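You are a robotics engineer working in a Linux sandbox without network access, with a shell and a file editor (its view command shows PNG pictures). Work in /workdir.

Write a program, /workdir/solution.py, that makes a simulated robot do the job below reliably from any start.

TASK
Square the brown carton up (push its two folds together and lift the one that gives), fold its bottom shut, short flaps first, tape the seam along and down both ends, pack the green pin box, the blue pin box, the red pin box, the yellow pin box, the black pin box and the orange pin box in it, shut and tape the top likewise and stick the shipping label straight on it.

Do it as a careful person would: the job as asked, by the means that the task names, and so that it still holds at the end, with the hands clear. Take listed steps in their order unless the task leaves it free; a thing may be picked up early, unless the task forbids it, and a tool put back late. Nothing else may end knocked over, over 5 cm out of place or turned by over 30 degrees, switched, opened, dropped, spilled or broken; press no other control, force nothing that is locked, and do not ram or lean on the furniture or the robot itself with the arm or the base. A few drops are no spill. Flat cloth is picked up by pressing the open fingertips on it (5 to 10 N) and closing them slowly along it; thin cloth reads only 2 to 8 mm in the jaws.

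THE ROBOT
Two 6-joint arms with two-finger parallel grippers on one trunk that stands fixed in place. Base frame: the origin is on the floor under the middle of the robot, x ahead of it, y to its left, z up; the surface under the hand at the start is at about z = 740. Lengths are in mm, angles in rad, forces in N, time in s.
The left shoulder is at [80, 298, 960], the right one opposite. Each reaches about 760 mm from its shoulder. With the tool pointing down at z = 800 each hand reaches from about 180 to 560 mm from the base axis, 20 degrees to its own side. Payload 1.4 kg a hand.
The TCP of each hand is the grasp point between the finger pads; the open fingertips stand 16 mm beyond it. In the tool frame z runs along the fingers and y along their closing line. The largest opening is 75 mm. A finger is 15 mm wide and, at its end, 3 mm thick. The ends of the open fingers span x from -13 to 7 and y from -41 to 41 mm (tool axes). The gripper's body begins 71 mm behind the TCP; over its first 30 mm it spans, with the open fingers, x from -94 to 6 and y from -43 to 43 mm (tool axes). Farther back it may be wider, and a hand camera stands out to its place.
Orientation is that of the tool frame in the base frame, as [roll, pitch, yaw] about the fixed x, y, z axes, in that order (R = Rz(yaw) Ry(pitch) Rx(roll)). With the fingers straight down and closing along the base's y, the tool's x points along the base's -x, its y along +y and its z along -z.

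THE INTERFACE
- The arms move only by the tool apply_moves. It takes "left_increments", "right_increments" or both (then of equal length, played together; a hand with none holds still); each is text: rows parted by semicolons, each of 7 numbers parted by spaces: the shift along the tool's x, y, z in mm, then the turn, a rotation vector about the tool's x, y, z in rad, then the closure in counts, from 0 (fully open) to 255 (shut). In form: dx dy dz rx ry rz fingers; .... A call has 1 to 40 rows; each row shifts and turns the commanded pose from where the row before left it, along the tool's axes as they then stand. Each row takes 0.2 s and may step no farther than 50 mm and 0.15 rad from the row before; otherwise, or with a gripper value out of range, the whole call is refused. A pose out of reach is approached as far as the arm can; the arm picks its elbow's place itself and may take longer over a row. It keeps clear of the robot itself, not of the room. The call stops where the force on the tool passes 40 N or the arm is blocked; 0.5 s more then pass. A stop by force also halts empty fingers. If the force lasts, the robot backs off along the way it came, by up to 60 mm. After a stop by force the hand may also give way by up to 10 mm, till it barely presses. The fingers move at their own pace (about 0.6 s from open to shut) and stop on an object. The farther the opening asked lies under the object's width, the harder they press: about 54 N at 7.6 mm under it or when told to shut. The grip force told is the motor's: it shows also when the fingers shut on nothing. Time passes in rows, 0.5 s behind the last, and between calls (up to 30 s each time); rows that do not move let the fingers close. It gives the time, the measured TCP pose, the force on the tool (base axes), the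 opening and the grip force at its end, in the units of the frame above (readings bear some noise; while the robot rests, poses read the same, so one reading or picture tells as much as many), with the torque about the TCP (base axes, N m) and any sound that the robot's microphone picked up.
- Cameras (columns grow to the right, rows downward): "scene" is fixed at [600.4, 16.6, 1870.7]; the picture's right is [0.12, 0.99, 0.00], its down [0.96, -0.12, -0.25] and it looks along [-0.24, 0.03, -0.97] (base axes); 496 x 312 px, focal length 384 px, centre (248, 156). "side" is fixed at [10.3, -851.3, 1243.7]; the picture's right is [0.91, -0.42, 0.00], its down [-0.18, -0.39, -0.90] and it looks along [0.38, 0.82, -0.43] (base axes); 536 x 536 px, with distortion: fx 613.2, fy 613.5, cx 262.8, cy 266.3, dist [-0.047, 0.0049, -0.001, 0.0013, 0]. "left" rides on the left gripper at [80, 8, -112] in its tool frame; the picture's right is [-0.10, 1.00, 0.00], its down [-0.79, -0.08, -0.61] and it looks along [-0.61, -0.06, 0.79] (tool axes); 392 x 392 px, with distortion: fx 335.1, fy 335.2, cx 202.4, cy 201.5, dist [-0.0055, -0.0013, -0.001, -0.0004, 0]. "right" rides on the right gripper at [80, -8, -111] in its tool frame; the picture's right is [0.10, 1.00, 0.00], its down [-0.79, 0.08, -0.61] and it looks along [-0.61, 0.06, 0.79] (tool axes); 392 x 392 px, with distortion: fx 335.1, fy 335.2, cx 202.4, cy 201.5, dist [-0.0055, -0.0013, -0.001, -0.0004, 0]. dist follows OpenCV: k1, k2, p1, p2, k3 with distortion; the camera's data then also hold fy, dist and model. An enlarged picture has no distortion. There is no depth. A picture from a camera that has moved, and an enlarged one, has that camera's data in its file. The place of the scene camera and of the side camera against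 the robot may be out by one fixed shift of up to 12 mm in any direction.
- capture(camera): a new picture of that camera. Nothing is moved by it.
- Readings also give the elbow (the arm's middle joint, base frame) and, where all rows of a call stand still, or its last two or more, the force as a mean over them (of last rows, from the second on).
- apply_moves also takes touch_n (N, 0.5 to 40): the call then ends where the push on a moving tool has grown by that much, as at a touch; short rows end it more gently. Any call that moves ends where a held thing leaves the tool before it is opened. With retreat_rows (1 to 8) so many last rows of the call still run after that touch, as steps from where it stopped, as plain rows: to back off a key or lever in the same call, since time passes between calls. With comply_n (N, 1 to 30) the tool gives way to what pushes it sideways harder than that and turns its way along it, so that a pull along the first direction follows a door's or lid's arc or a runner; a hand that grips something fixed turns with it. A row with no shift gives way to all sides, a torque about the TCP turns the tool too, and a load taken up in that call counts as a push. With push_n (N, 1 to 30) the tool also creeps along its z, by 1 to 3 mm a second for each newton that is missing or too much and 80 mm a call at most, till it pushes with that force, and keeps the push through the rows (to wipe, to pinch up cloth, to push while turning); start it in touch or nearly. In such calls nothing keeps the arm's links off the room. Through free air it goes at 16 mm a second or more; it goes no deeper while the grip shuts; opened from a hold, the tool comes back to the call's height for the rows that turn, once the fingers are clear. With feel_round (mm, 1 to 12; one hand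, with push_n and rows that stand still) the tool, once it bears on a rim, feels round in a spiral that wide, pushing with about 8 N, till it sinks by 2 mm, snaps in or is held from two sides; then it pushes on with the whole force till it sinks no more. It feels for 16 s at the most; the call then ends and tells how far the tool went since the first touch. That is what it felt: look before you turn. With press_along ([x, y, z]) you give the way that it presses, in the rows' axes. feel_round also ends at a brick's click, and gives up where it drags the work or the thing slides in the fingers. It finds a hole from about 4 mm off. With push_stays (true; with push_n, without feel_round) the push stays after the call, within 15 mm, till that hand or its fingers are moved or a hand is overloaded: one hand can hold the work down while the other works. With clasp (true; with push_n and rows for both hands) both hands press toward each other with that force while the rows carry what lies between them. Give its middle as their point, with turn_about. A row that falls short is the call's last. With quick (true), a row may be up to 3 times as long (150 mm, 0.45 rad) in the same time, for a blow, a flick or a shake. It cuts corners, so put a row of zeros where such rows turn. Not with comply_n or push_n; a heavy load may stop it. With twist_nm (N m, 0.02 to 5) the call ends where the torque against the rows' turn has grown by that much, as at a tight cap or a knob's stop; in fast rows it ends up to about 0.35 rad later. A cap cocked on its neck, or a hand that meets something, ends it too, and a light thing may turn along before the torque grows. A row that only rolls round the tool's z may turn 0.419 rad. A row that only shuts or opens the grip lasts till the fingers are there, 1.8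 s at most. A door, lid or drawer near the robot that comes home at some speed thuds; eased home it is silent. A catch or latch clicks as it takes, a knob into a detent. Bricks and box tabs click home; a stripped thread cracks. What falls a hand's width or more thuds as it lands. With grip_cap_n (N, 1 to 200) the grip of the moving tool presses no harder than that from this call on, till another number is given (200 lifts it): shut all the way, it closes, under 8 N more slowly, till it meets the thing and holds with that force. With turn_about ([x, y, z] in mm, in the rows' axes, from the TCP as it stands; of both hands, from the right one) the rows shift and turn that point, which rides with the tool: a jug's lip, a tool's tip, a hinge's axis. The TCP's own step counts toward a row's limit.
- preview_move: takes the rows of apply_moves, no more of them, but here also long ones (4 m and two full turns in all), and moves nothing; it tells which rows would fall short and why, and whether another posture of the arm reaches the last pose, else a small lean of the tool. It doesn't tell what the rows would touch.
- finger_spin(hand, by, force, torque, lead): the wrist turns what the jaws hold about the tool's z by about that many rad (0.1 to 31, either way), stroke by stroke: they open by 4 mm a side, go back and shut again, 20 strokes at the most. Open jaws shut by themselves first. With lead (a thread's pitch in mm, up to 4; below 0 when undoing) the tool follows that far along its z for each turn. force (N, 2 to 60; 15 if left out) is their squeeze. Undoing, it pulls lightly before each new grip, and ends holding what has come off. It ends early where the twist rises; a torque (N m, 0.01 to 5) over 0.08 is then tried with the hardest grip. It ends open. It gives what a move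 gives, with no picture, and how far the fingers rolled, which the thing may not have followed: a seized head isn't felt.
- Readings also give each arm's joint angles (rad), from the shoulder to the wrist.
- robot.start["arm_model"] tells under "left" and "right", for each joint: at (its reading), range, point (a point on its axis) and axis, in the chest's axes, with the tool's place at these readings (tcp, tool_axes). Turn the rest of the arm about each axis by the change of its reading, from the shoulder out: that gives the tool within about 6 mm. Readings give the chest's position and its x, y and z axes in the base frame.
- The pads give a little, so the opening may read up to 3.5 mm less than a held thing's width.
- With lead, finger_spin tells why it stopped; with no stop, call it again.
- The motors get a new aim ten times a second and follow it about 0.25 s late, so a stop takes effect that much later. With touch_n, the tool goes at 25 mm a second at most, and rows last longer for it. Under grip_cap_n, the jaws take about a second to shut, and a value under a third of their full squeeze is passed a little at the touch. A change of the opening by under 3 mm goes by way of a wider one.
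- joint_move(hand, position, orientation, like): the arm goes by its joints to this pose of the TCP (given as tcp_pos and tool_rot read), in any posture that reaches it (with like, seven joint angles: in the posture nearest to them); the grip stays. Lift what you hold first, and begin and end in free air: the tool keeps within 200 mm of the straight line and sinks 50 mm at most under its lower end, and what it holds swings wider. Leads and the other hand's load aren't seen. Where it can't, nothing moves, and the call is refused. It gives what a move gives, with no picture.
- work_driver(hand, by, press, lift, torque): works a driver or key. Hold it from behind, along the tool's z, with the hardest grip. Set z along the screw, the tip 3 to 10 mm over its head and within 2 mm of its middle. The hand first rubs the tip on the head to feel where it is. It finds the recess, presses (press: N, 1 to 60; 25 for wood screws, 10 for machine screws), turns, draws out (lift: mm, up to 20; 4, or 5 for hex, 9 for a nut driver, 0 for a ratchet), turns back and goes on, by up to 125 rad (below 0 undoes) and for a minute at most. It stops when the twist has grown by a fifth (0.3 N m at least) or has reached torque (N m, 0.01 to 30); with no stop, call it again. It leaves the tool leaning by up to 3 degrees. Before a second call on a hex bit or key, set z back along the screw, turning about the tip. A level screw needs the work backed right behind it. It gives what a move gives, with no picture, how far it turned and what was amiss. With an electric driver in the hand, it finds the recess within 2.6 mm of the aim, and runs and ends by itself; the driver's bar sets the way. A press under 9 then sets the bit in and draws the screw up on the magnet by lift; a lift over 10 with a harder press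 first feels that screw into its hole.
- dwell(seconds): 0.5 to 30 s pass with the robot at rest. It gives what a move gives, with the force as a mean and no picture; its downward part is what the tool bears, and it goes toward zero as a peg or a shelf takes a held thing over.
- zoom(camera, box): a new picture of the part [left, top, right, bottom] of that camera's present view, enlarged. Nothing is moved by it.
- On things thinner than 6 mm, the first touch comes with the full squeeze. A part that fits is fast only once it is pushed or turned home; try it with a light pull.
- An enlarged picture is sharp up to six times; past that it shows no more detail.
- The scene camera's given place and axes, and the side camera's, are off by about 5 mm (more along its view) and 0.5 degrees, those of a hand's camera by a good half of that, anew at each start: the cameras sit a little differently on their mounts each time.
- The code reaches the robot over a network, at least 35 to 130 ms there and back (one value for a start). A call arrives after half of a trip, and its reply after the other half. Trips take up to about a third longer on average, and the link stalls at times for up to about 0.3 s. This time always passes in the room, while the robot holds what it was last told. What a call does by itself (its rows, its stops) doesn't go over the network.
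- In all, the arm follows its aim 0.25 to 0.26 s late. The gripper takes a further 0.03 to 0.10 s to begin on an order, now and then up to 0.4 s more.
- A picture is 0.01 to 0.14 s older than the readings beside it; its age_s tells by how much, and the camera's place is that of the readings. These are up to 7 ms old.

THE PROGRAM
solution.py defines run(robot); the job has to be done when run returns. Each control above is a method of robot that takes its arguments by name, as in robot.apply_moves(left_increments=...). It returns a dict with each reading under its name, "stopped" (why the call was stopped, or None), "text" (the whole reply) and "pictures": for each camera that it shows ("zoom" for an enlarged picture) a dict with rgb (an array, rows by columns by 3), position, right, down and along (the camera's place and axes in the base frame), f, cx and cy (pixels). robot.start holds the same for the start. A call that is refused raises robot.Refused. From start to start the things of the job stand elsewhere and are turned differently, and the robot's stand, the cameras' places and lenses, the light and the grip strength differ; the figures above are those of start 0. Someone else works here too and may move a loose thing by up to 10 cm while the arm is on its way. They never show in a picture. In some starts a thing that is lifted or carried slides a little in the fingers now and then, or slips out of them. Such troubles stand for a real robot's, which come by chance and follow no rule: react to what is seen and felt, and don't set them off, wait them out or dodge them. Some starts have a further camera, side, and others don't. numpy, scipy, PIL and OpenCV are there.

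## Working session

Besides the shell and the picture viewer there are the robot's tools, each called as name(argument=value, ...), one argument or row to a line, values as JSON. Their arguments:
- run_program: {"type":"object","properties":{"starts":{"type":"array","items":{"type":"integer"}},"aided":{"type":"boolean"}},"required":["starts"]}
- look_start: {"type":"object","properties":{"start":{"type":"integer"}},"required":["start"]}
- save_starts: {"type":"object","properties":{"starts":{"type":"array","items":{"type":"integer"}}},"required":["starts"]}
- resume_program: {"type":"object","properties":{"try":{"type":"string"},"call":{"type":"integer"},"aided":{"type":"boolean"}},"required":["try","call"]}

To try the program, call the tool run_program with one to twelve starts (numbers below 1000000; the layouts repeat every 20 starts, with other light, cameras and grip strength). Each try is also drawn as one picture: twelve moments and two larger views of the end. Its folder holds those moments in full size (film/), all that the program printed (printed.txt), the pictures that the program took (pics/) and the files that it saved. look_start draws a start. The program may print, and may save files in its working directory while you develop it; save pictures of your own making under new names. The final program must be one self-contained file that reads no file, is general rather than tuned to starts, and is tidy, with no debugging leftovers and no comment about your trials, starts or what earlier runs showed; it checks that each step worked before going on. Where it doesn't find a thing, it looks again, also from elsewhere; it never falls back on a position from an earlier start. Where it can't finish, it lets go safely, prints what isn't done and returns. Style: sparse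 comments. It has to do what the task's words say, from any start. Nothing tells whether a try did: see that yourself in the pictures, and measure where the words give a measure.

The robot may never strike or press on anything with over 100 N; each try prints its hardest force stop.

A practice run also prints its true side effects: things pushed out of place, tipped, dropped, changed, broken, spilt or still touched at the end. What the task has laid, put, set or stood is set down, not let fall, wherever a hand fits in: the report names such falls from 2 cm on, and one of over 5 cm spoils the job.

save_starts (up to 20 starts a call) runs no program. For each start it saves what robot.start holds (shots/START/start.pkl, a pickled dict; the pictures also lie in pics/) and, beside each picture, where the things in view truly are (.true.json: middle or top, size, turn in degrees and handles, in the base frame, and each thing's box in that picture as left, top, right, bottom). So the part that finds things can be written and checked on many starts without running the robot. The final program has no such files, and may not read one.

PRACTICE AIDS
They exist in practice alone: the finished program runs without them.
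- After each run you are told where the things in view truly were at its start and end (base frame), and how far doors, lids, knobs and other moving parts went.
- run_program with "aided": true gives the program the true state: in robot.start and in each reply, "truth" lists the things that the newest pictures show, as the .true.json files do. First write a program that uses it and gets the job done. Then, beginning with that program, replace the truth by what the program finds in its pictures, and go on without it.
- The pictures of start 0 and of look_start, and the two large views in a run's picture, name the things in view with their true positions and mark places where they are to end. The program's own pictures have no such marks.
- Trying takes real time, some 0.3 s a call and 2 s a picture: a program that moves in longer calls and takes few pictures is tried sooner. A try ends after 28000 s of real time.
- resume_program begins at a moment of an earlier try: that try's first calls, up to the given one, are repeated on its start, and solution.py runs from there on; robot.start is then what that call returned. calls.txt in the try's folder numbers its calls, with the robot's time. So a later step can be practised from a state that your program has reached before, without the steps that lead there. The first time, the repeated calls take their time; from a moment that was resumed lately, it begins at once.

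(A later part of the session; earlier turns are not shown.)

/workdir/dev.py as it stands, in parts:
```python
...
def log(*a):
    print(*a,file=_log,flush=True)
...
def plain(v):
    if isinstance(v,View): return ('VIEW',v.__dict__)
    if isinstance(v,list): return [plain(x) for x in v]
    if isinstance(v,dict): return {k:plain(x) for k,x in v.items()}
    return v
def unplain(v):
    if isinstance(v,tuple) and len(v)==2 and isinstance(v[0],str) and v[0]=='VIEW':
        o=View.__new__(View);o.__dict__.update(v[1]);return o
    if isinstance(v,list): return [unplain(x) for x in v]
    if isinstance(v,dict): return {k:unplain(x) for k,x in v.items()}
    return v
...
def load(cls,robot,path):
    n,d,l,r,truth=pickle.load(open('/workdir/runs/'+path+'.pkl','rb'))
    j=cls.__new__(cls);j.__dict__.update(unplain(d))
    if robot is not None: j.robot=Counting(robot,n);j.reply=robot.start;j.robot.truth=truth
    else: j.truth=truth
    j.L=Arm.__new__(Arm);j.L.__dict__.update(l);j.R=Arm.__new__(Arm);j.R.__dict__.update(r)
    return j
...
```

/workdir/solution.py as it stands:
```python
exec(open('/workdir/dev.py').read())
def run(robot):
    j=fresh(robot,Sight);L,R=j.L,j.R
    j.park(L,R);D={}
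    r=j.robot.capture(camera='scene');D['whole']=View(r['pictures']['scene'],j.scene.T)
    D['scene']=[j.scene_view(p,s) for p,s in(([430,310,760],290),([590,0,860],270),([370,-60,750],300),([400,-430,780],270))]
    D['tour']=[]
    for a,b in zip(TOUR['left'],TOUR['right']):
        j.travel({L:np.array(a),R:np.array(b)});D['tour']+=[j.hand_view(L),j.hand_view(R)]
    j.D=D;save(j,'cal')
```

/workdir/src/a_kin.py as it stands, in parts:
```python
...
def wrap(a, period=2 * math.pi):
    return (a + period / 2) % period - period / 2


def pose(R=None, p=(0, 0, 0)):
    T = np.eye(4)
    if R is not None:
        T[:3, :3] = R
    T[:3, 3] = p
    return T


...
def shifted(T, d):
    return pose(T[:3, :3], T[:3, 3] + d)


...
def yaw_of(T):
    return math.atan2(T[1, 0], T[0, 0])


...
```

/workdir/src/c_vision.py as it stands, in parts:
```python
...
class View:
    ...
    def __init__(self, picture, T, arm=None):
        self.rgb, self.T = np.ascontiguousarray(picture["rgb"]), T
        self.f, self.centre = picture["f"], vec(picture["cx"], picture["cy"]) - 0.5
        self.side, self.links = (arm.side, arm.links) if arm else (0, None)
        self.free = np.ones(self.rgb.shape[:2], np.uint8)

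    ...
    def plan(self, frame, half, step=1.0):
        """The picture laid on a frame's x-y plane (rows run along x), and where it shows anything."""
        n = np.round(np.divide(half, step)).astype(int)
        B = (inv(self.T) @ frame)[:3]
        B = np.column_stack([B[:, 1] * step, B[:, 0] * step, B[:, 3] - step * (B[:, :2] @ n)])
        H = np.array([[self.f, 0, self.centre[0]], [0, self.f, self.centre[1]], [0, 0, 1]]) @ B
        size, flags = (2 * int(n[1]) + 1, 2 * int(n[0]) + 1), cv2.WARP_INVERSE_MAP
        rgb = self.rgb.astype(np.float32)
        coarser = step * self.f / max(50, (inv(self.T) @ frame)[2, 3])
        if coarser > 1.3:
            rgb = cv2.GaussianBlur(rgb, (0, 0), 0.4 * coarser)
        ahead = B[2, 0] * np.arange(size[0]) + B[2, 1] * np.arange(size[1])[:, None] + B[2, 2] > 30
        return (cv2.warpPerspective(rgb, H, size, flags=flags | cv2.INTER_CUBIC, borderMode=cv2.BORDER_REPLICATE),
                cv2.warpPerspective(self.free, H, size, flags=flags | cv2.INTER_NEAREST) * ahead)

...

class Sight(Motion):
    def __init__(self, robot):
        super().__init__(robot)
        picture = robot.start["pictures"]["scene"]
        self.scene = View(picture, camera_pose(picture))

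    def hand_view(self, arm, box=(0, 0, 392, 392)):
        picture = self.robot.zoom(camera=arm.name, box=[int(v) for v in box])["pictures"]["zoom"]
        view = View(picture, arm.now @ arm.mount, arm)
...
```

View /workdir/tmp/m.png

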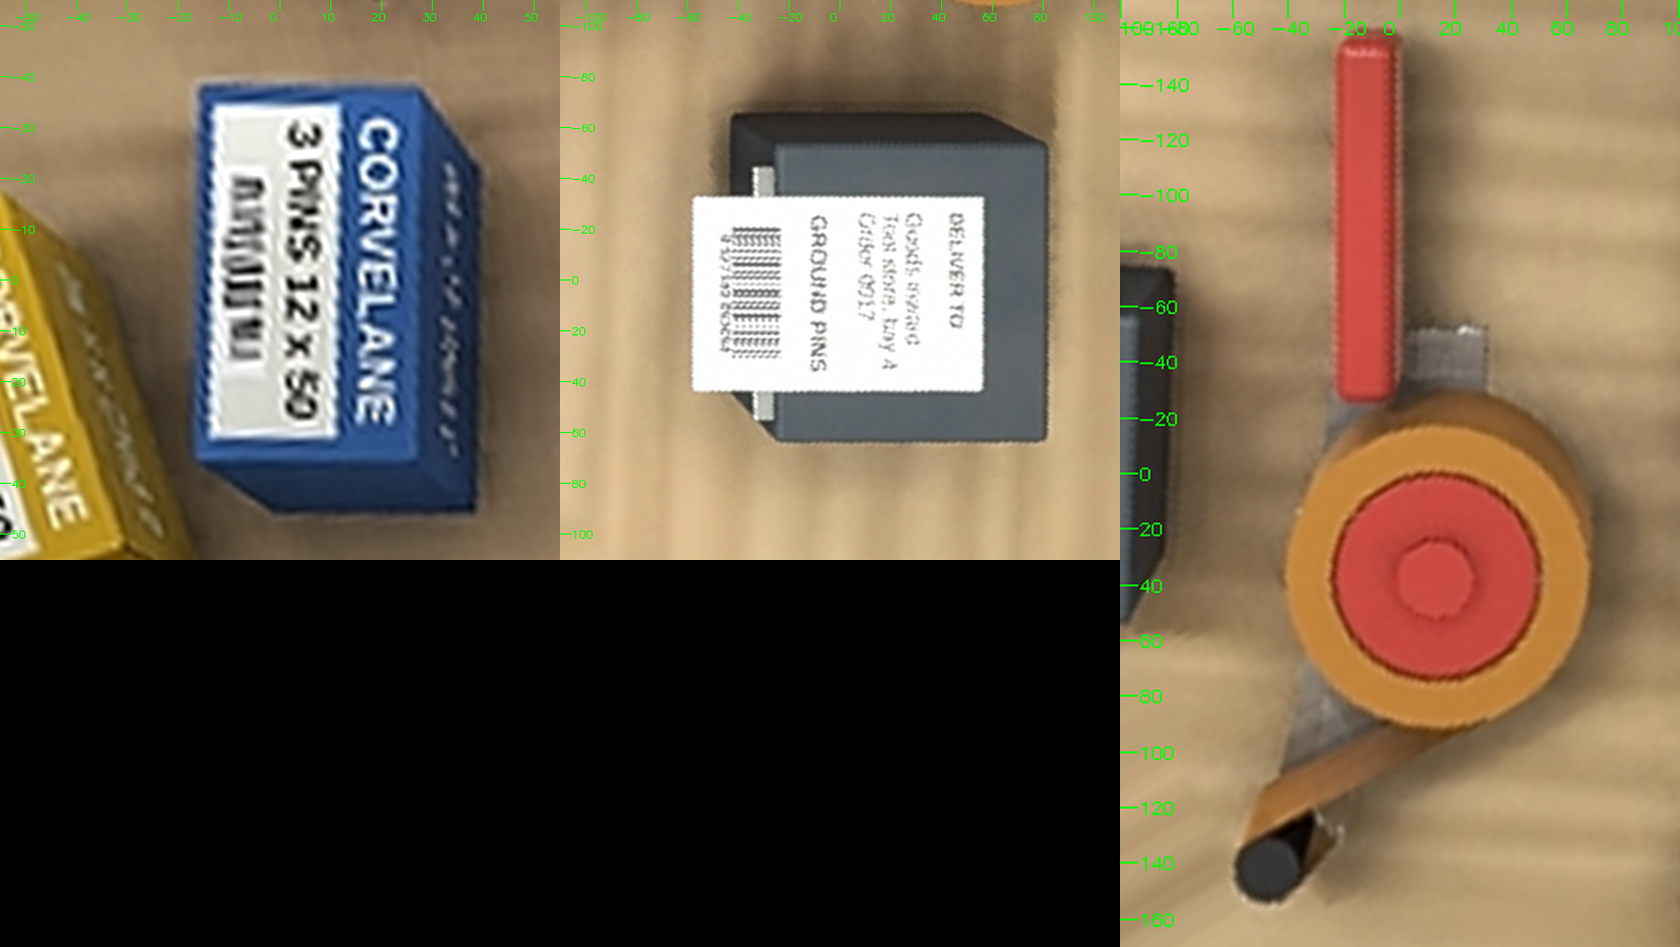

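```bash
cd /workdir
python3 - <<'E'
p='src/c_vision.py';s=open(p).read()
i=s.index('class Sight');open('src/e_sight.py','w').write('\n\n'+s[i:]);open(p,'w').write(s[:i].rstrip()+'\n')
E
cat > src/d_find.py <<'E'


def oblong(x0, x1, y0, y1, z=0.0):
    return [(x0, x1, y0, y0, z), (x0, x1, y1, y1, z), (x0, x0, y0, y1, z), (x1, x1, y0, y1, z)]


def ring(x, y, r, z):
    h = 0.25 * r
    return [e for s in (-r, r) for e in ((x - h, x + h, y + s, y + s, z), (x + s, x + s, y - h, y + h, z))]


def level(x, y, z, yaw=0.0):
    return pose(rz(yaw), [x, y, z])


WOOD = vec(0.86, 0.70, 0.50)
COLOURS = {"green": (0.27, 0.56, 0.36), "blue": (0.23, 0.41, 0.75), "red": (0.73, 0.24, 0.24),
           "yellow": (0.86, 0.69, 0.17), "black": (0.2, 0.2, 0.21), "orange": (0.92, 0.47, 0.2)}
# Patterns: (x0, x1, y0, y1, brightness), or a disc where y1 is None. Edges: (x0, x1, y0, y1, z), along x or y.
BOX_PATTERN = [(-38, 38, -22.5, 22.5, 0.0), (-33, 33, -19.3, 6.2, 1.0), (-30, 30, 10, 17, 0.4)]
BOX_EDGES = oblong(-33, 33, -19.3, 6.2) * 2 + oblong(-37.5, 37.5, -22, 22)
LABEL_PATTERN = [(-56, 56, -25, 79, 0.0), (-38, 38, -57, 57, 1.0), (-26, 26, -44, -24, 0.6)]
LABEL_EDGES = oblong(-38, 38, -57, 57)
GUN_PATTERN = [(-315, -45, 0, 115, 0.0), (-295, -165, 22, 45, 1.0), (-106.5, 58.5, 54, None, 0.3),
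               (-106.5, 58.5, 37, None, 1.0)]
GUN_EDGES = [(-290, -170, b, b, 11) for b in (22.8, 43.8)] + ring(-106.5, 58.5, 37, 25) * 3 + ring(0, 0, 12, 25) * 3
FLAT_EDGES = ([(u, u, -270, -52, 12) for u in (-128, -48, 48, 128)] + [(u, u, -48, 110, 10) for u in (-124, -44, 44, 124)]
              + [(-48, 48, 111, 111, 8), (-48, 48, -272, -272, 10)]
              + [(a, b, v, v, z) for a, b in ((-124, -50), (50, 124))
                 for v, z in ((-51, 12), (-49, 12), (-51, 12), (-49, 12), (108, 8), (-269, 10))])
LEAFLET_LEAN = rad(24)


def white_of(views):
    """The colour of white in these pictures, from the wood of the table."""
    pixels = []
    for view in views:
        rgb, seen = view.plan(level(400, 0, TABLE), (160, 600), 8)
        pixels.append(rgb[seen > 0])
    pixels = np.vstack(pixels)
    warmth = np.log((pixels[:, 0] + 5) / (pixels[:, 2] + 5))
    return np.median(pixels[abs(warmth - np.median(warmth)) < 0.1], 0) / WOOD


def paleness(rgb):
    return rgb.min(2)


def redness(rgb):
    return np.clip((rgb[..., 0] - rgb[..., 1]) / (rgb[..., 0] + rgb[..., 1] + 0.2), 0.08, 0.4) * 2


def search(view, frame, half, feature, pattern, turns, step=2.0, count=1):
    """Places in a frame's plane where the picture is most like a pattern: (likeness, pose), best first."""
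    rgb, seen = view.plan(frame, half, step)
    if seen.mean() < 0.05:
        return []
    picture = feature(rgb / white_of([view]))
    picture[seen == 0] = np.median(picture[seen > 0])
    x0, x1, y0, y1, _ = pattern[0]
    middle = vec(x0 + x1, y0 + y1, 0) / 2
    n = int(math.hypot(x1 - x0, y1 - y0) / 2 / step) + 1
    grid = np.mgrid[-n:n + 0.6:0.5, -n:n + 0.6:0.5].transpose(1, 2, 0) * step - step / 4
    best, way = np.zeros((2, *picture.shape), np.float32)
    for turn in turns:
        x, y = np.moveaxis(grid @ rz(turn)[:2, :2] + middle[:2], 2, 0)
        drawn = np.zeros((*x.shape, 2), np.float32)
        for a, b, c, d, value in pattern:
            drawn[np.hypot(x - a, y - b) < c if d is None else (x > a) & (x < b) & (y > c) & (y < d)] = value, 1
        shape, mask = cv2.split(cv2.resize(drawn, (2 * n + 1,) * 2, interpolation=cv2.INTER_AREA))
        shape, mask = shape - mask * shape.sum() / mask.sum(), mask / mask.sum()
        shape /= np.sqrt((shape ** 2).sum() * (mask > 0).sum())
        spread = cv2.filter2D(picture ** 2, -1, mask) - cv2.filter2D(picture, -1, mask) ** 2
        likeness = cv2.filter2D(picture, -1, shape) / np.sqrt(np.maximum(spread, 0) + 0.003)
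        way[likeness > best] = turn
        best = np.maximum(best, likeness)
    found = []
    for _ in range(count):
        i, k = np.unravel_index(best.argmax(), best.shape)
        place = (vec(i, k) - np.array(best.shape) // 2) * step
        found.append((float(best[i, k]), frame @ level(*place, 0, float(way[i, k])) @ pose(None, -middle)))
        cv2.circle(best, (int(k), int(i)), int(36 / step), 0, -1)
    return found


def edge_sums(view, frame, half, step):
    """Running sums of edge strength along x and along y."""
    rgb, seen = view.plan(frame, half, step)
    rgb = np.log(np.maximum(rgb, 0) + 15)
    seen = cv2.erode(seen, np.ones((5, 5), np.uint8))
    sums = []
    for axis in (0, 1):
        smooth = cv2.blur(rgb, (1, 9) if axis == 0 else (9, 1))
        slope = cv2.Sobel(smooth, -1, 1 - axis, axis, scale=0.125)
        strength = np.sqrt(cv2.transform(slope * slope, np.ones((1, 3)) / 3))
        sums.append(np.cumsum(np.where(seen > 0, strength / (strength + 0.04) - 0.2, 0), axis, np.float32))
    return sums


def fit_edges(views, edges, frame, reach, turns, step):
    """Shifts and turns a frame in its plane until the edges lie on those in the pictures: (score, pose)."""
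    edges = np.array(edges, float)
    r = int(reach / step)
    middle = vec(edges[:, :2].min() + edges[:, :2].max(), edges[:, 2:4].min() + edges[:, 2:4].max(), 0) / 2
    cells = np.round((edges[:, :4] - middle[[0, 0, 1, 1]]) / step).astype(int)
    n = np.array([abs(cells[:, :2]).max(), abs(cells[:, 2:]).max()]) + r + 1
    cells += np.repeat(n - r, 2)
    scores = np.zeros((len(turns), 2 * r + 1, 2 * r + 1))
    for score, turn in zip(scores, turns):
        for view, z in itertools.product(views, set(edges[:, 4])):
            sums = edge_sums(view, frame @ level(*middle[:2], z, turn), n * step, step)
            for i0, i1, k0, k1 in cells[edges[:, 4] == z]:
                total = sums[int(i0 == i1)]
                score += total[i1:, k1:][:2 * r + 1, :2 * r + 1] - total[i0:, k0:][:2 * r + 1, :2 * r + 1]
    scores /= len(views) * (np.diff(cells[:, :2]) + np.diff(cells[:, 2:])).sum()
    peak = np.array(np.unravel_index(scores.argmax(), scores.shape))
    place = peak.astype(float)
    for axis, e in enumerate(np.eye(3, dtype=int)):
        if 0 < peak[axis] < scores.shape[axis] - 1:
            a, b, c = (scores[peak[0] + s].max() if axis == 0 else scores[tuple(peak + s * e)] for s in (-1, 0, 1))
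            place[axis] += (a - c) / (2 * (a - 2 * b + c) - 1e-9)
    turn = np.interp(place[0], range(len(turns)), turns)
    return scores.max(), frame @ level(*middle[:2], 0, turn) @ pose(None, np.r_[(place[1:] - r) * step, 0] - middle)


def spread_of(limit, step):
    return rad(np.arange(-limit, limit + step / 2, step))


def colour_of(view, box):
    """Name of the pin box's colour, and how far the colour lies from it."""
    rgb, seen = view.plan(box, (36, 21), 1.0)
    white = np.percentile(rgb[6:-6, 4:25], 85, axis=(0, 1))
    band = rgb[:, 29:].reshape(-1, 3) / white
    colour = np.median(band[band.min(1) <= np.percentile(band.min(1), 45)], 0)
    far = {name: np.linalg.norm((np.log(colour + 0.1) - np.log(np.add(c, 0.1))) @ (np.eye(3) - 0.25))
           for name, c in COLOURS.items()}
    name = min(far, key=far.get)
    return name, far[name] + 1 - seen.mean(), colour


def find_boxes(view, middle, half):
    """Pin boxes in a picture, by colour: (likeness, pose of the lid's middle)."""
    found = {}
    for likeness, box in search(view, level(*middle[:2], TABLE + 30), half, paleness, BOX_PATTERN,
                                rad(np.arange(0, 360, 8)), count=8):
        if likeness > 0.5:
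            score, box = fit_edges([view], BOX_EDGES, box, 4, spread_of(6, 2), 0.8)
            name, far, colour = colour_of(view, box)
            if score > 0.3 and far < 0.35 and name not in found:
                found[name] = likeness, box, score, far, colour
    return found


def find_gun(view, middle, half):
    for likeness, gun in search(view, level(*middle[:2], TABLE + 50), half, redness, GUN_PATTERN,
                                rad(np.arange(-120, 60, 4)), step=4):
        if likeness > 0.6:
            return fit_edges([view], GUN_EDGES, shifted(gun, -21 * Z), 10, spread_of(4, 1), 1.0)[1]
    return None


def find_label(view, middle, half):
    for likeness, label in search(view, level(*middle[:2], TABLE + 75), half, paleness, LABEL_PATTERN,
                                  rad(np.arange(-140, -40, 5)), step=3):
        if likeness > 0.6:
            return fit_edges([view], LABEL_EDGES, label, 6, spread_of(5, 1), 0.7)[1]
    return None


def find_flat(views, guess, reach):
    """The flat carton: the frame lies under the middle of the long wall that rests on the table."""
    edges = [(*e[:4], 11) for e in FLAT_EDGES]
    flat = fit_edges(views, edges, guess, reach, spread_of(18, 1.2), 2.5)[1]
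    return fit_edges(views, FLAT_EDGES, flat, 7, spread_of(1.5, 0.5), 1.0)


def find_leaflet(points, views):
    """The middle of the leaflet's foot; x points away from the robot."""
    points = points[(points[:, 2] > TABLE + 45) & (points[:, 0] > 420) & (abs(points[:, 1]) < 350)]
    foot = points[:, 0] - (points[:, 2] - TABLE) * math.tan(LEAFLET_LEAN)
    points, foot = (a[abs(foot - np.median(foot)) < 18] for a in (points, foot))
    middle = (points[:, 1].min() + points[:, 1].max()) / 2
    slope, x = np.polyfit(points[:, 1] - middle, foot, 1)
    frame = level(x, middle, TABLE, -math.atan(slope))
    face = frame @ pose(ry(LEAFLET_LEAN - math.pi / 2))
    face = fit_edges(views, [(20, 290, y, y, 0) for y in (-210, 210)], face, 90, [0.0], 3.0)[1]
    return frame @ pose(None, (inv(frame) @ face)[1, 3] * Y)
E
cat > t_find.py <<'E'
exec(open('dev.py').read())
np.set_printoptions(precision=1)
def d(T,t,per=360,off=0,loc=(0,0,0)):
    if T is None: return 'NONE'
    if t is None: return f'?{T[:2,3]}'
    return np.r_[at(T,loc)[:2]-t['centre'][:2],wrap(deg(yaw_of(T))-t['yaw']-off,per)]
C={}
for k in map(int,sys.argv[1:]):
    V,P,T=pickle.load(open(f'tmp/cal{k}.pkl','rb'));V=unplain(V);t0=time.time()
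    B=find_boxes(V[0],(430,290),(290,330));t1=time.time();E=[]
    for n,(l,b,s,far,c) in B.items():
        t=min([t for t in T.values() if t['name']=='pin box'],key=lambda t:np.linalg.norm(t['centre']-b[:3,3]));E.append(np.r_[d(b,t),l*10,s*10,far*10]);C.setdefault(n,[]).append(c)
    E=np.array(E);g=E[:,:2].mean(0);E[:,:2]-=g
    print(k,len(B),'gauge',g,'max',abs(E).max(0)[[0,1,2,5]],'min',E.min(0)[3:5],'t%.1f'%(t1-t0),end=' ')
    G=find_gun(V[3],(400,-380),(260,260));La=find_label(V[3],(400,-530),(250,220));t2=time.time()
    s,F=find_flat([V[2]],level(370,10,740),150);t3=time.time();Lf=find_leaflet(P,V[1:2])
    print('gun',d(G,T.get('red tape gun'),loc=(-141.5,50.5,0)),'lab',d(La,T.get('shipping label')),'flat %.2f'%s,d(F,T.get('brown carton'),off=90),'leaf',d(Lf,T.get('carton leaflet'),off=90),'t%.1f %.1f'%(t2-t1,t3-t2),(white_of(V[:1])/np.percentile(V[3].plan(La,(35,50))[0],80,axis=(0,1))*100).astype(int) if La is not None else '')
np.set_printoptions(precision=2)
for n,c in C.items(): print(n,np.median(c,0),np.std(c,0))
E
python3 t_find.py 0 9 1 3 4 5 6 10 12 15 17 18
```

```text
0 4 gauge [-2.5  0.9] max [0.4 0.4 0.5 2.2] min [8.2 6.5] t4.7 gun [-2.  -1.2  0.4] lab [-2.1 -2.2  0.2] flat 0.36 [-1.4  1.4 -0.4] leaf [-91.5  -6.7   0.4] t2.2 0.5 [73 78 88]
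9 6 gauge [-6.4 -2.9] max [  9.6   7.4 179.8   2.5] min [8.1 5.7] t5.4 gun [-4.3  4.5 -0. ] lab [-4.3  3.1 -0.1] flat 0.33 [-3.2  5.3 -0.1] leaf [-94.1  -2.1   0.1] t2.2 0.4 [65 67 77]
1 2 gauge [-4.  -1.1] max [  0.8   6.5 179.8   3.5] min [8.  5.5] t4.8 gun [-5.6  2.1  0. ] lab [-6.9  2.  -0.2] flat 0.37 [-4.4  6.  -0.2] leaf [-95.2   2.2   2.3] t2.3 0.6 [71 75 81]
3 3 gauge [-6.1  4.6] max [0.3 0.5 0.5 1.9] min [8.3 5.5] t5.2 gun [-4.5  2.1  1.1] lab [-3.7  1.2  0.4] flat 0.36 [-4.4  3.   0.2] leaf [-92.9   3.8   0.5] t2.0 0.5 [75 77 80]
4 3 gauge [ 0.1 10.7] max [  5.7   7.  180.    3.5] min [7.9 5.4] t5.3 gun [-5.5  8.1  0. ] lab [-6.1  6.7 -0.4] flat 0.30 [-3.2  9.8 -0.3] leaf [-96.9   7.9   1.5] t3.0 0.5 [66 68 76]
5 4 gauge [-9.9  8. ] max [  7.9   8.6 179.5   3.1] min [7.6 5. ] t5.2 gun [-4.9  8.4  1. ] lab [-4.7  7.7  0.1] flat 0.40 [-4.6  7.7  0.2] leaf [-95.6   5.9   1.5] t2.1 0.6 [ 94 100 106]
6 4 gauge [-1.5 -1.7] max [  0.9   8.7 179.4   2.4] min [8.3 5.6] t6.1 gun [-2.1  3.   0.8] lab [-2.   2.9 -0.5] flat 0.32 [-1.1  1.2 -0.2] leaf [-92.8  -9.5   1.7] t2.4 0.8 [72 73 78]
10 3 gauge [-7.3  2. ] max [  5.6   5.4 179.7   3.4] min [7.9 4.9] t5.0 gun [-2.3 -5.3  0.7] lab [-3.8 -6.4  0.4] flat 0.35 [-3. -4.  0.] leaf [-96.5  76.1   2.2] t2.0 0.4 [77 80 87]
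12 3 gauge [-6.2 -9.5] max [  4.7   6.7 179.7   3.5] min [7.2 5.3] t4.6 gun [-1.9 -4.4  0.2] lab [-1.6 -5.6  0.3] flat 0.36 [-4.7 -3.6  0.5] leaf [-93.5  -1.9   1.9] t2.0 0.4 [66 67 70]
15 4 gauge [-1.2 -6.7] max [  0.7   8.8 179.9   2.4] min [7.3 5.3] t4.6 gun [ 0.6 -1.2  0.8] lab [-0.5 -0.8  0.1] flat 0.32 [-0.  -3.5  0.6] leaf [-91.8 -24.5   2.9] t2.0 0.4 [71 72 78]
17 4 gauge [ 1.4 -3.8] max [  1.4   9.6 179.6   3.1] min [8.  5.6] t4.6 gun [-0.7 -5.4  0.1] lab [-0.5 -5.8 -0.1] flat 0.32 [ 0.5 -4.1 -0.1] leaf ?[633.  -35.4] t2.0 0.4 [77 79 79]
18 4 gauge [-4.7 -1.8] max [0.5 1.2 1.1 3.2] min [8.2 5.6] t4.6 gun [-7.4 -0.8  1. ] lab [-7.9 -2.6 -0.6] flat 0.28 [-7.2 -0.6 -0.1] leaf [-97.1  -8.    0.7] t1.9 0.3 [79 82 88]
black [0.22 0.21 0.22] [0.12 0.09 0.08]
red [0.63 0.29 0.26] [0.03 0.02 0.02]
orange [0.77 0.41 0.22] [0.12 0.16 0.08]
yellow [0.8  0.66 0.23] [0.06 0.08 0.04]
green [0.29 0.47 0.33] [0.08 0.12 0.09]
blue [0.25 0.38 0.59] [0.06 0.07 0.1 ]
```

```bash
cd /workdir && python3 - <<'E'
p='src/d_find.py';s=open(p).read()
s=s.replace("WOOD = vec(0.86, 0.70, 0.50)","WOOD = vec(0.64, 0.53, 0.40)")
s=s.replace('''BOX_PATTERN = [(-38, 38, -22.5, 22.5, 0.0), (-33, 33, -19.3, 6.2, 1.0), (-30, 30, 10, 17, 0.4)]
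BOX_EDGES = oblong(-33, 33, -19.3, 6.2) * 2 + oblong(-37.5, 37.5, -22, 22)
''','''BOX_PATTERN = [(-39, 39, -18, 18, 0.0), (-33, 33, -12.5, 12.5, 1.0)]
BOX_EDGES = oblong(-33, 33, -12.7, 12.7)
''')
a=s.index('def colour_of');b=s.index('def find_gun')
s=s[:a]+'''def colour_of(view, box):
    """How far the band on a pin box's lid is from the likeliest colour, and that colour's name."""
    rgb, seen = view.plan(box, (36, 21), 1.0)
    white = np.percentile(rgb[6:-6, 4:25], 85, axis=(0, 1))
    band, ends = rgb[:, 30:].reshape(-1, 3) / white, rgb[[0, 1, -2, -1], 5:25].reshape(-1, 3) / white
    colour, rim = (np.log(np.median(a[a.min(1) <= np.percentile(a.min(1), 60)], 0) + 0.1) for a in (band, ends))
    far = {name: np.linalg.norm((colour - np.log(np.add(c, 0.1))) @ (np.eye(3) - 0.25)) for name, c in COLOURS.items()}
    name = min(far, key=far.get)
    lettering = np.diff(paleness(rgb[8:-8, 32:38] / white), axis=0).std()
    return far[name] + 0.5 * np.linalg.norm((colour - rim) @ (np.eye(3) - 0.25)) + 1 - seen.mean() - min(0.3, 4 * lettering), name, np.exp(colour) - 0.1


def find_boxes(view, middle, half):
    """Pin boxes in a picture, by colour: (doubt, pose of the lid's middle)."""
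    found = {}
    for likeness, label in search(view, level(*middle[:2], TABLE + 30), half, paleness, BOX_PATTERN,
                                  rad(np.arange(0, 180, 10)), step=2.5, count=9):
        if likeness > 0.5:
            score, label = fit_edges([view], BOX_EDGES, label, 3, spread_of(6, 2), 0.8)
            ways = [label @ level(0, 6.5, 0), label @ level(0, -6.5, 0, math.pi)]
            (doubt, name, c), box = min(((colour_of(view, box), box) for box in ways), key=lambda a: a[0][0])
            if score > 0.4 and doubt < min(0.25, found.get(name, [1])[0]):
                found[name] = doubt, box, score, likeness, c
    return found


'''+s[b:]
s=s.replace("    picture = feature(rgb / white_of([view]))","    picture = feature(rgb / white_of([view]).astype(np.float32))")
s=s.replace("LEAFLET_LEAN = rad(24)","LEAFLET_LEAN = rad(18)")
s=s.replace('''        shape, mask = shape - mask * shape.sum() / mask.sum(), mask / mask.sum()''','''        shape, mask = shape - mask * shape.sum() / mask.sum(), mask / mask.sum()''')
open(p,'w').write(s)
p='src/c_vision.py';s=open(p).read()
s=s.replace('''        rgb = self.rgb.astype(np.float32)
        coarser = step * self.f / max(50, (inv(self.T) @ frame)[2, 3])
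        if coarser > 1.3:
            rgb = cv2.GaussianBlur(rgb, (0, 0), 0.4 * coarser)
''','''        coarser = min(8, round(step * self.f / max(50, (inv(self.T) @ frame)[2, 3])))
        if coarser not in self.blurred:
            self.blurred[coarser] = cv2.GaussianBlur(self.rgb.astype(np.float32), (0, 0), 0.3 * coarser + 0.1)
        rgb = self.blurred[coarser]
''').replace("cv2.INTER_CUBIC","cv2.INTER_LINEAR").replace("        self.free = np.ones(self.rgb.shape[:2], np.uint8)","        self.free, self.blurred = np.ones(self.rgb.shape[:2], np.uint8), {}")
open(p,'w').write(s)
p='dev.py';s=open(p).read()
s=s.replace("return ('VIEW',v.__dict__)","return ('VIEW',{**v.__dict__,'blurred':{}})").replace("o.__dict__.update(v[1]);","o.__dict__.update(v[1],blurred={});")
open(p,'w').write(s)
E
sed -i 's/for n,(l,b,s,far,c) in/for n,(far,b,s,l,c) in/; s/abs(E).max(0)\[\[0,1,2,5\]\]/abs(E).max(0)[:3],E[:,5].max().round(1)/' t_find.py; sed -i "s/,(white_of.*else '')/,np.round(deg(np.arctan(np.polyfit(*P[(P[:,2]>790)\&(P[:,0]>Lf[0,3])\&(abs(P[:,1]-Lf[1,3])<200)][:,[2,0]].T,1)[0]))))/" t_find.py; python3 t_find.py 0 9 1 3 4 5 6 10 12 15 17 18
```

```text
0 6 gauge [-2.9  0.9] max [1.1 0.4 0.4] 0.0 min [7.7 6.2] t1.9 gun [-1.9 -1.1  0.3] lab [-2.1 -2.3  0.2] flat 0.31 [-1.  -2.5 -0.2] leaf [-69.7  -3.5   0.6] t2.2 0.5 18.0
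9 6 gauge [-3.4  3.9] max [0.5 1.6 1. ] 0.3 min [8.  6.3] t2.2 gun [-4.3  4.5  0. ] lab [-4.3  3.2 -0.1] flat 0.31 [-3.4  5.4 -0.1] leaf [-70.4   0.5  -0.3] t2.7 0.4 18.0
1 5 gauge [-3.9  4.9] max [0.6 1.1 0.6] 0.5 min [7.4 6.2] t1.8 gun [-5.9  2.1  0. ] lab [-6.9  2.  -0.2] flat 0.33 [-4.2  3.5 -0.2] leaf [-72.3   3.9   0.2] t2.0 0.3 19.0
3 5 gauge [-6.3  4.7] max [1.2 0.5 0.5] 1.0 min [7.4 5.9] t1.7 gun [-4.4  1.9  1.1] lab [-3.7  1.2  0.4] flat 0.32 [-4.3  3.   0.2] leaf [-72.5   3.6  -0. ] t2.0 0.4 19.0
4 5 gauge [-2.4  7.9] max [0.8 2.3 0.3] -0.5 min [7.3 6.4] t1.7 gun [-5.5  8.1  0.1] lab [-6.1  6.8 -0.4] flat 0.26 [-3.7  9.8 -0.3] leaf [-72.1  10.2   0.1] t1.9 0.3 19.0
5 4 gauge [-8.2  5.1] max [  9.9   1.  179.3] 1.7 min [7.9 5.3] t1.6 gun [-5.   8.2  1.1] lab [-4.7  7.7  0.1] flat 0.34 [-4.5  8.4  0.1] leaf [-73.    6.7  -0.3] t2.0 0.4 19.0
6 6 gauge [-1.5  1.9] max [0.6 1.2 0.4] -0.6 min [8.4 6. ] t2.3 gun [-2.1  3.   0.9] lab [-2.   2.9 -0.5] flat 0.28 [-1.2  3.9 -0.2] leaf [-71.    3.2   0.1] t2.0 0.3 19.0
10 5 gauge [-4.4 -2. ] max [0.6 1.6 0.3] 0.2 min [8.  6.1] t1.8 gun [-2.2 -5.4  0.6] lab [-3.8 -6.4  0.4] flat 0.32 [-2.9 -4.1  0.1] leaf [-70.    2.5   0.2] t2.1 0.3 19.0
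12 4 gauge [-1.5 -3.1] max [0.6 0.7 0.7] 1.5 min [7.5 6.3] t1.6 gun [-1.9 -4.5  0.3] lab [-1.8 -5.7  0.3] flat 0.30 [-3.3 -1.7  0.2] leaf [-68.6  -2.3   0.2] t2.2 0.4 20.0
15 5 gauge [-1.2 -2.9] max [0.6 0.7 0.4] 1.4 min [6.6 5.9] t1.7 gun [ 0.5 -1.2  0.8] lab [-0.5 -0.8  0.1] flat 0.30 [-0.6 -0.3  0.5] leaf [-68.8  -1.    0.2] t2.1 0.4 19.0
17 6 gauge [ 1.2 -6.7] max [1.5 1.4 0.7] 1.1 min [7.8 5.7] t2.0 gun [-0.8 -5.4  0.1] lab [-0.6 -5.8 -0.1] flat 0.29 [ 0.7 -4.1 -0.2] leaf ?[655.2 -31.8] t2.2 0.3 19.0
18 5 gauge [-4.2 -1. ] max [0.9 1.6 1. ] 0.5 min [7.3 6. ] t1.8 gun [-7.2 -1.2  1.1] lab [-7.9 -2.6 -0.6] flat 0.24 [-6.6 -0.3  0.8] leaf [-71.3  -4.8  -0.5] t2.1 0.3 18.0
orange [0.83 0.46 0.28] [0.04 0.05 0.03]
black [0.26 0.25 0.25] [0.04 0.03 0.03]
red [0.68 0.33 0.3 ] [0.03 0.03 0.03]
green [0.34 0.52 0.36] [0.03 0.05 0.03]
yellow [0.84 0.68 0.27] [0.05 0.07 0.05]
blue [0.28 0.42 0.65] [0.03 0.01 0.02]
```

```bash
cd /workdir && python3 - <<'E'
p='src/d_find.py';s=open(p).read()
a=s.index('COLOURS = {');b=s.index('# Patterns')
s=s[:a]+'''COLOURS = {"green": (0.33, 0.52, 0.36), "blue": (0.28, 0.42, 0.65), "red": (0.68, 0.32, 0.3),
           "yellow": (0.84, 0.68, 0.26), "black": (0.25, 0.24, 0.25), "orange": (0.84, 0.46, 0.27)}
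'''+s[b:]
s=s.replace("rad(18)","rad(19)")
open(p,'w').write(s)
E
for r in 013 014; do cat runs/${r}_start0/solution.py; cut -c1-250 runs/${r}_start0/log.txt | head -30; done; cut -c1-200 runs/022_start0/log.txt
```

```text
exec(open('/workdir/dev.py').read())
def run(robot):
    j=load(Motion,robot,'012_start0/ck_down');L,R=j.L,j.R
    F=pose(rz(rad(6)),[435,86,740]);u,v=F[:3,0],F[:3,1]
    def lt(y,z,a=25): return tip(at(F,[20,y,z]),-v*np.tan(rad(a))-Z+.1*u,-u)
    def rt(y,z,a=-3): return tip(at(F,[15,y,z]),v*np.tan(rad(a))-Z+.3*u,-u)
    def loc(a): return at(inv(F)@a.now,[0,0,16])
    def look(n):
        T=shot(j,n,at(F,[0,-70,40]),200);log(n,brief(T),[t['now'] for t in T if 'wall' in t['name']],loc(L),loc(R),L.force,R.force)
        return max(min(t['now'],180-t['now']) for t in T if 'wall' in t['name'])
    zl=loc(L)[2];zr=loc(R)[2];log(zl,zr)
    for la,f in [(25,25),(38,25)]:
        L.loads={};R.loads={}
        j.move({L:lt(120,zl-3,la),R:rt(-283,zr+3)})
        for ff in (f/3,2*f/3,f):
            L.loads['p']=(-v*ff,[0,0,14]);R.loads['p']=(v*ff,[0,0,10])
            j.move({L:lt(112,zl-3,la),R:rt(-272,zr+3)},step=2,rest=3)
        look('push')
        for h in [12,24,36]:
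            j.move({R:rt(-272+h*h/320,zr+3+h)},step=3,rest=3)
            if look(f'h{h}')>6: return
        j.move({R:rt(-272,zr+3)},step=5)
6.247504402773412 0.0001360174755671295
push C[435, 81, 742] yaw-84 tilt0 rightW=2 red tape gun[457, -279, 769] yaw-5 tilt0 leftW=2 ltf=0 backW=178 rbf=-0 btf=0 [2.0, 2.0, 178.0] [ 21.7 100.   10.6] [  14.3 -266.9    0.8] [-2.6 24.1  0.6] [  2.3 -24.8   0.5]
h12 C[434, 81, 742] yaw-85 tilt0 rightW=2 red tape gun[457, -279, 769] yaw-5 tilt0 leftW=2 ltf=0 backW=178 rbf=-0 btf=0 [2.0, 2.0, 178.0] [ 21.7 100.   10.6] [  12.6 -266.8    2.7] [-2.4 23.7  0.6] [  3.2 -23.7  -1. ]
h24 C[434, 81, 746] yaw-85 tilt2 rightW=2 red tape gun[457, -279, 769] yaw-5 tilt0 leftW=2 rtf=-0 ltf=0 backW=178 rbf=-0 [2.0, 2.0, 178.0] [ 21.7 100.   10.6] [  11.5 -266.2   15. ] [-2.7 23.8  0.7] [  2.1 -24.1  -0.3]
h36 C[435, 81, 750] yaw-85 tilt4 rightW=2 leftW=2 red tape gun[457, -279, 769] yaw-5 tilt0 rtf=-0 ltf=0 backW=178 rbf=-0 [2.0, 2.0, 178.0] [ 21.7 100.   10.6] [  13.  -265.4   28.8] [-2.8 24.1  0.5] [  2.3 -25.1   0.8]
push C[434, 84, 742] yaw-84 tilt0 rightW=2 red tape gun[457, -279, 769] yaw-5 tilt0 leftW=2 ltf=0 backW=178 rbf=-0 btf=0 [2.0, 2.0, 178.0] [ 18.2 103.5   9.8] [  14.3 -263.8    2.7] [-3.  23.3  0.6] [  0.8 -23.6   1.6]
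h12 C[434, 84, 742] yaw-84 tilt0 rightW=3 red tape gun[457, -279, 769] yaw-5 tilt0 leftW=3 ltf=0 backW=177 rbf=-0 btf=0 [2.9, 2.9, 177.1] [ 18.6 103.5  10. ] [  14.  -263.9    5.2] [-3.5 22.8  0.9] [  2.1 -23.4  -0.5]
h24 C[434, 84, 742] yaw-84 tilt0 rightW=8 leftW=8 red tape gun[457, -279, 769] yaw-5 tilt0 rtf=-0 ltf=0 backW=172 rbf=-0 [8.2, 8.2, 171.8] [ 18.6 103.5  10. ] [  13.8 -262.5   19.6] [-3.2 22.5  0.1] [  1.9 -23.3   1.3]
exec(open('/workdir/dev.py').read())
def run(robot):
    j=load(Motion,robot,'012_start0/ck_down');L,R=j.L,j.R
    F=pose(rz(rad(6)),[435,86,740]);u,v=F[:3,0],F[:3,1]
    def lt(y,z,a=38): return tip(at(F,[20,y,z]),-v*np.tan(rad(a))-Z+.1*u,-u)
    def rt(y,z,a=-3): return tip(at(F,[15,y,z]),v*np.tan(rad(a))-Z+.3*u,-u)
    def loc(a): return at(inv(F)@a.now,[0,0,16])
    def look(n):
        T=shot(j,n,at(F,[0,-40,80]),230);log(n,brief(T),loc(L),loc(R),L.force,R.force)
        return max(min(t['now'],180-t['now']) for t in T if 'wall' in t['name'])
    zl=loc(L)[2];zr=loc(R)[2];log(zl,zr)
    j.move({L:lt(120,zl-3),R:rt(-283,zr+3)})
    def push(f,el=0,fl=None):
        d=v*np.cos(el)-Z*np.sin(el)
        L.loads['p']=(-v*f*np.cos(el),[0,0,14]);R.loads['p']=(d*f,[0,0,10])
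    for ff in (8,16,25):
        push(ff);j.move({L:lt(112,zl-3),R:rt(-272,zr+3)},step=2,rest=3)
    j.move({R:rt(-270,zr+30)},step=3,rest=2)
    if look('open')<6: return
    def arc(t):
        t=rad(t);return rt(-110-162*np.cos(t)-3*np.sin(t),160*np.sin(t)-8,-3)
    for t,f in [(16,15),(22,8),(30,5),(45,4),(60,4),(75,4),(90,4)]:
        push(f,rad(t*.42));j.move({L:lt(112,zl-3),R:arc(t)},step=6)
        if t in(22,45,75,90): look(f'a{t}')
    save(j,'a90')
    for t in (100,):
        push(4,rad(t*.42));j.move({L:lt(112,zl-3),R:arc(t)},step=6);look(f'a{t}')
    push(0);j.move({L:lt(112,zl-3),R:[arc(90),arc(75),arc(60)]},step=8);look('rel')
6.247504402773412 0.0001360174755671295
open C[438, 81, 742] yaw-86 tilt0 rightW=9 leftW=9 red tape gun[457, -279, 769] yaw-5 tilt0 rtf=-0 backW=171 ltf=0 lbf=0 [ 19.6 100.8  10.9] [  16.3 -265.3   21.3] [-2.4 22.5 -1. ] [  3.1 -23.1   0.9]
a22 C[436, 83, 744] yaw-87 tilt1 rightW=11 leftW=11 red tape gun[457, -279, 769] yaw-5 tilt0 rtf=-0 backW=169 ltf=0 lbf=0 [ 20.3 107.    7.7] [   7.7 -268.4   35.1] [-1.9  8.2  0.4] [ 2.7 -7.9 -0.9]
a45 C[435, 86, 761] yaw-87 tilt10 rightW=10 leftW=10 rtf=-0 ltf=0 backW=170 lbf=0 red tape gun[457, -279, 769] yaw-5 tilt0 [ 21.7 110.1   7.3] [   7.2 -257.5   90.4] [-1.3  5.4  2. ] [ 1.2 -7.7  0.7]
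a75 C[437, 85, 742] yaw-86 tilt0 leftW=73 rightW=73 ltf=0 rtf=-0 backW=108 lbf=0 btf=0 [ 21.2 111.3   7. ] [  16.  -162.9  150.5] [0.9 4.7 3.2] [-2.8 -4.8  4.7]
a90 C[437, 84, 742] yaw-86 tilt0 leftW=95 rightW=95 rtf=-0 ltf=0 lbf=0 backW=85 rbf=-0 [ 21.1 110.5   5.6] [  17.2 -105.8  144.9] [-0.6  3.2  0.3] [-3.3 -4.1 -0.8]
CHECKPOINT a90 call 24 t 30.7
a100 C[436, 83, 743] yaw-87 tilt1 leftW=105 rightW=105 rtf=-0 ltf=0 lbf=0 backW=75 rbf=-0 [ 21.8 110.2   6.2] [ 15.7 -80.3 140.7] [-0.1  1.5  2.1] [-3.1 -4.5  0.2]
rel C[438, 84, 742] yaw-86 tilt0 rightW=63 leftW=63 rtf=-0 ltf=0 backW=117 lbf=0 rbf=-0 [ 22.3 111.6   5.6] [  12.5 -197.8  118.9] [-1.6  1.3  2. ] [1.9 0.8 0.3]
rel C[437, 85, 742] yaw-87 tilt0 leftW=32 red tape gun[457, -279, 769] yaw-5 tilt0 ltf=0 rightW=32 lbf=0 rtf=-0 ftf=0 [ 16.5 113.4   5.7] [   9.8 -311.4   76.5] [-1.3  1.4  1.6] [2.  1.1 0.2]
grip C[437, 85, 742] yaw-87 tilt0 leftW=32 rightW=32 rtf=-0 ltf=0 backW=148 lbf=0 btf=0 [ 16.5 113.4   5.7] [  17.3 -261.1   95.1] [-1.9  0.1  2.3] [-0.9 -0.9  0.3]
CHECKPOINT grip call 29 t 40.5
a50 C[438, 76, 742] yaw-86 tilt0 rightW=51 leftW=51 backW=129 rtf=-0 ltf=0 btf=0 lbf=0 rbf=-0 [ 18.5 105.3   7. ] [  16.3 -213.7  120.6] [-1.3  2.2 -0.9] [-0.2 -3.3  2.1]
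top C[437, 76, 742] yaw-87 tilt0 leftW=88 rightW=88 backW=92 ltf=0 rtf=-0 btf=0 lbf=0 rbf=-0 [ 18.7 109.1   5.6] [  16.3 -130.4  162.3] [-0.2 -1.3  1. ] [-2.4 -2.8  6.1]
CHECKPOINT top call 37 t 51.1
loff C[437, 77, 742] yaw-87 tilt0 rightW=88 backW=92 rtf=-0 btf=0 rbf=-0 bbf=0 ftf=0 [ 18.2 296.5 212.9] [  16.5 -130.7  162.2] [-2.7 -1.6 -0.6] [-1.2 -1.9  7. ]
CHECKPOINT loff call 39 t 55.1
a120 C[437, 84, 742] yaw-86 tilt0 rightW=121 backW=59 rtf=-0 btf=0 rbf=-0 bbf=0 ftf=0 fbf=0 [ 18.7 296.6 214.1] [ 16.3 -40.9 142.4] [-0.4 -0.3 -0.3] [-1.6 -2.1  0.6]
r120 C[437, 90, 742] yaw-86 tilt0 rightW=78 rtf=-0 backW=102 btf=0 rbf=-0 bbf=0 ftf=0 [ 18.7 296.6 214.1] [  17.1 -154.5  156.9] [-0.3 -0.1 -0.4] [1.8 0.1 1.4]
CHECKPOINT r120 call 44 t 65.0
a140 C[444, 100, 742] yaw-81 tilt0 rightW=135 rtf=-0 backW=45 btf=0 rbf=-0 ftf=1 bbf=0 [ 18.8 297.1 214.3] [ 23.2   2.8 120.7] [-0.2 -0.4 -0.4] [-2.6 -3.9  3.2]
r140 C[442, 99, 742] yaw-82 tilt0 rightW=78 backW=102 rtf=-0 rbf=-0 btf=0 bbf=0 [ 19.2 297.2 214.7] [  20.2 -153.8  156.6] [-0.2 -0.4 -0.6] [2.6 1.2 0.9]
CHECKPOINT r140 call 49 t 78.6
a160 C[456, 134, 742] yaw-83 tilt0 rightW=135 rtf=-0 backW=45 rbf=-0 btf=0 ftf=0 bbf=0 [ 19.7 297.3 215.1] [ 29.6  32.8 114.6] [-0.5 -0.2 -0.5] [-2.7 -7.  13.8]
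r160 C[445, 123, 742] yaw-88 tilt0 rightW=72 rtf=-0 backW=108 rbf=-0 btf=0 bbf=0 [ 19.7 297.3 215.1] [  14.5 -154.3  153.2] [-0.2 -0.1 -0.4] [2.1 1.  0.3]
CHECKPOINT r160 call 54 t 95.4
```

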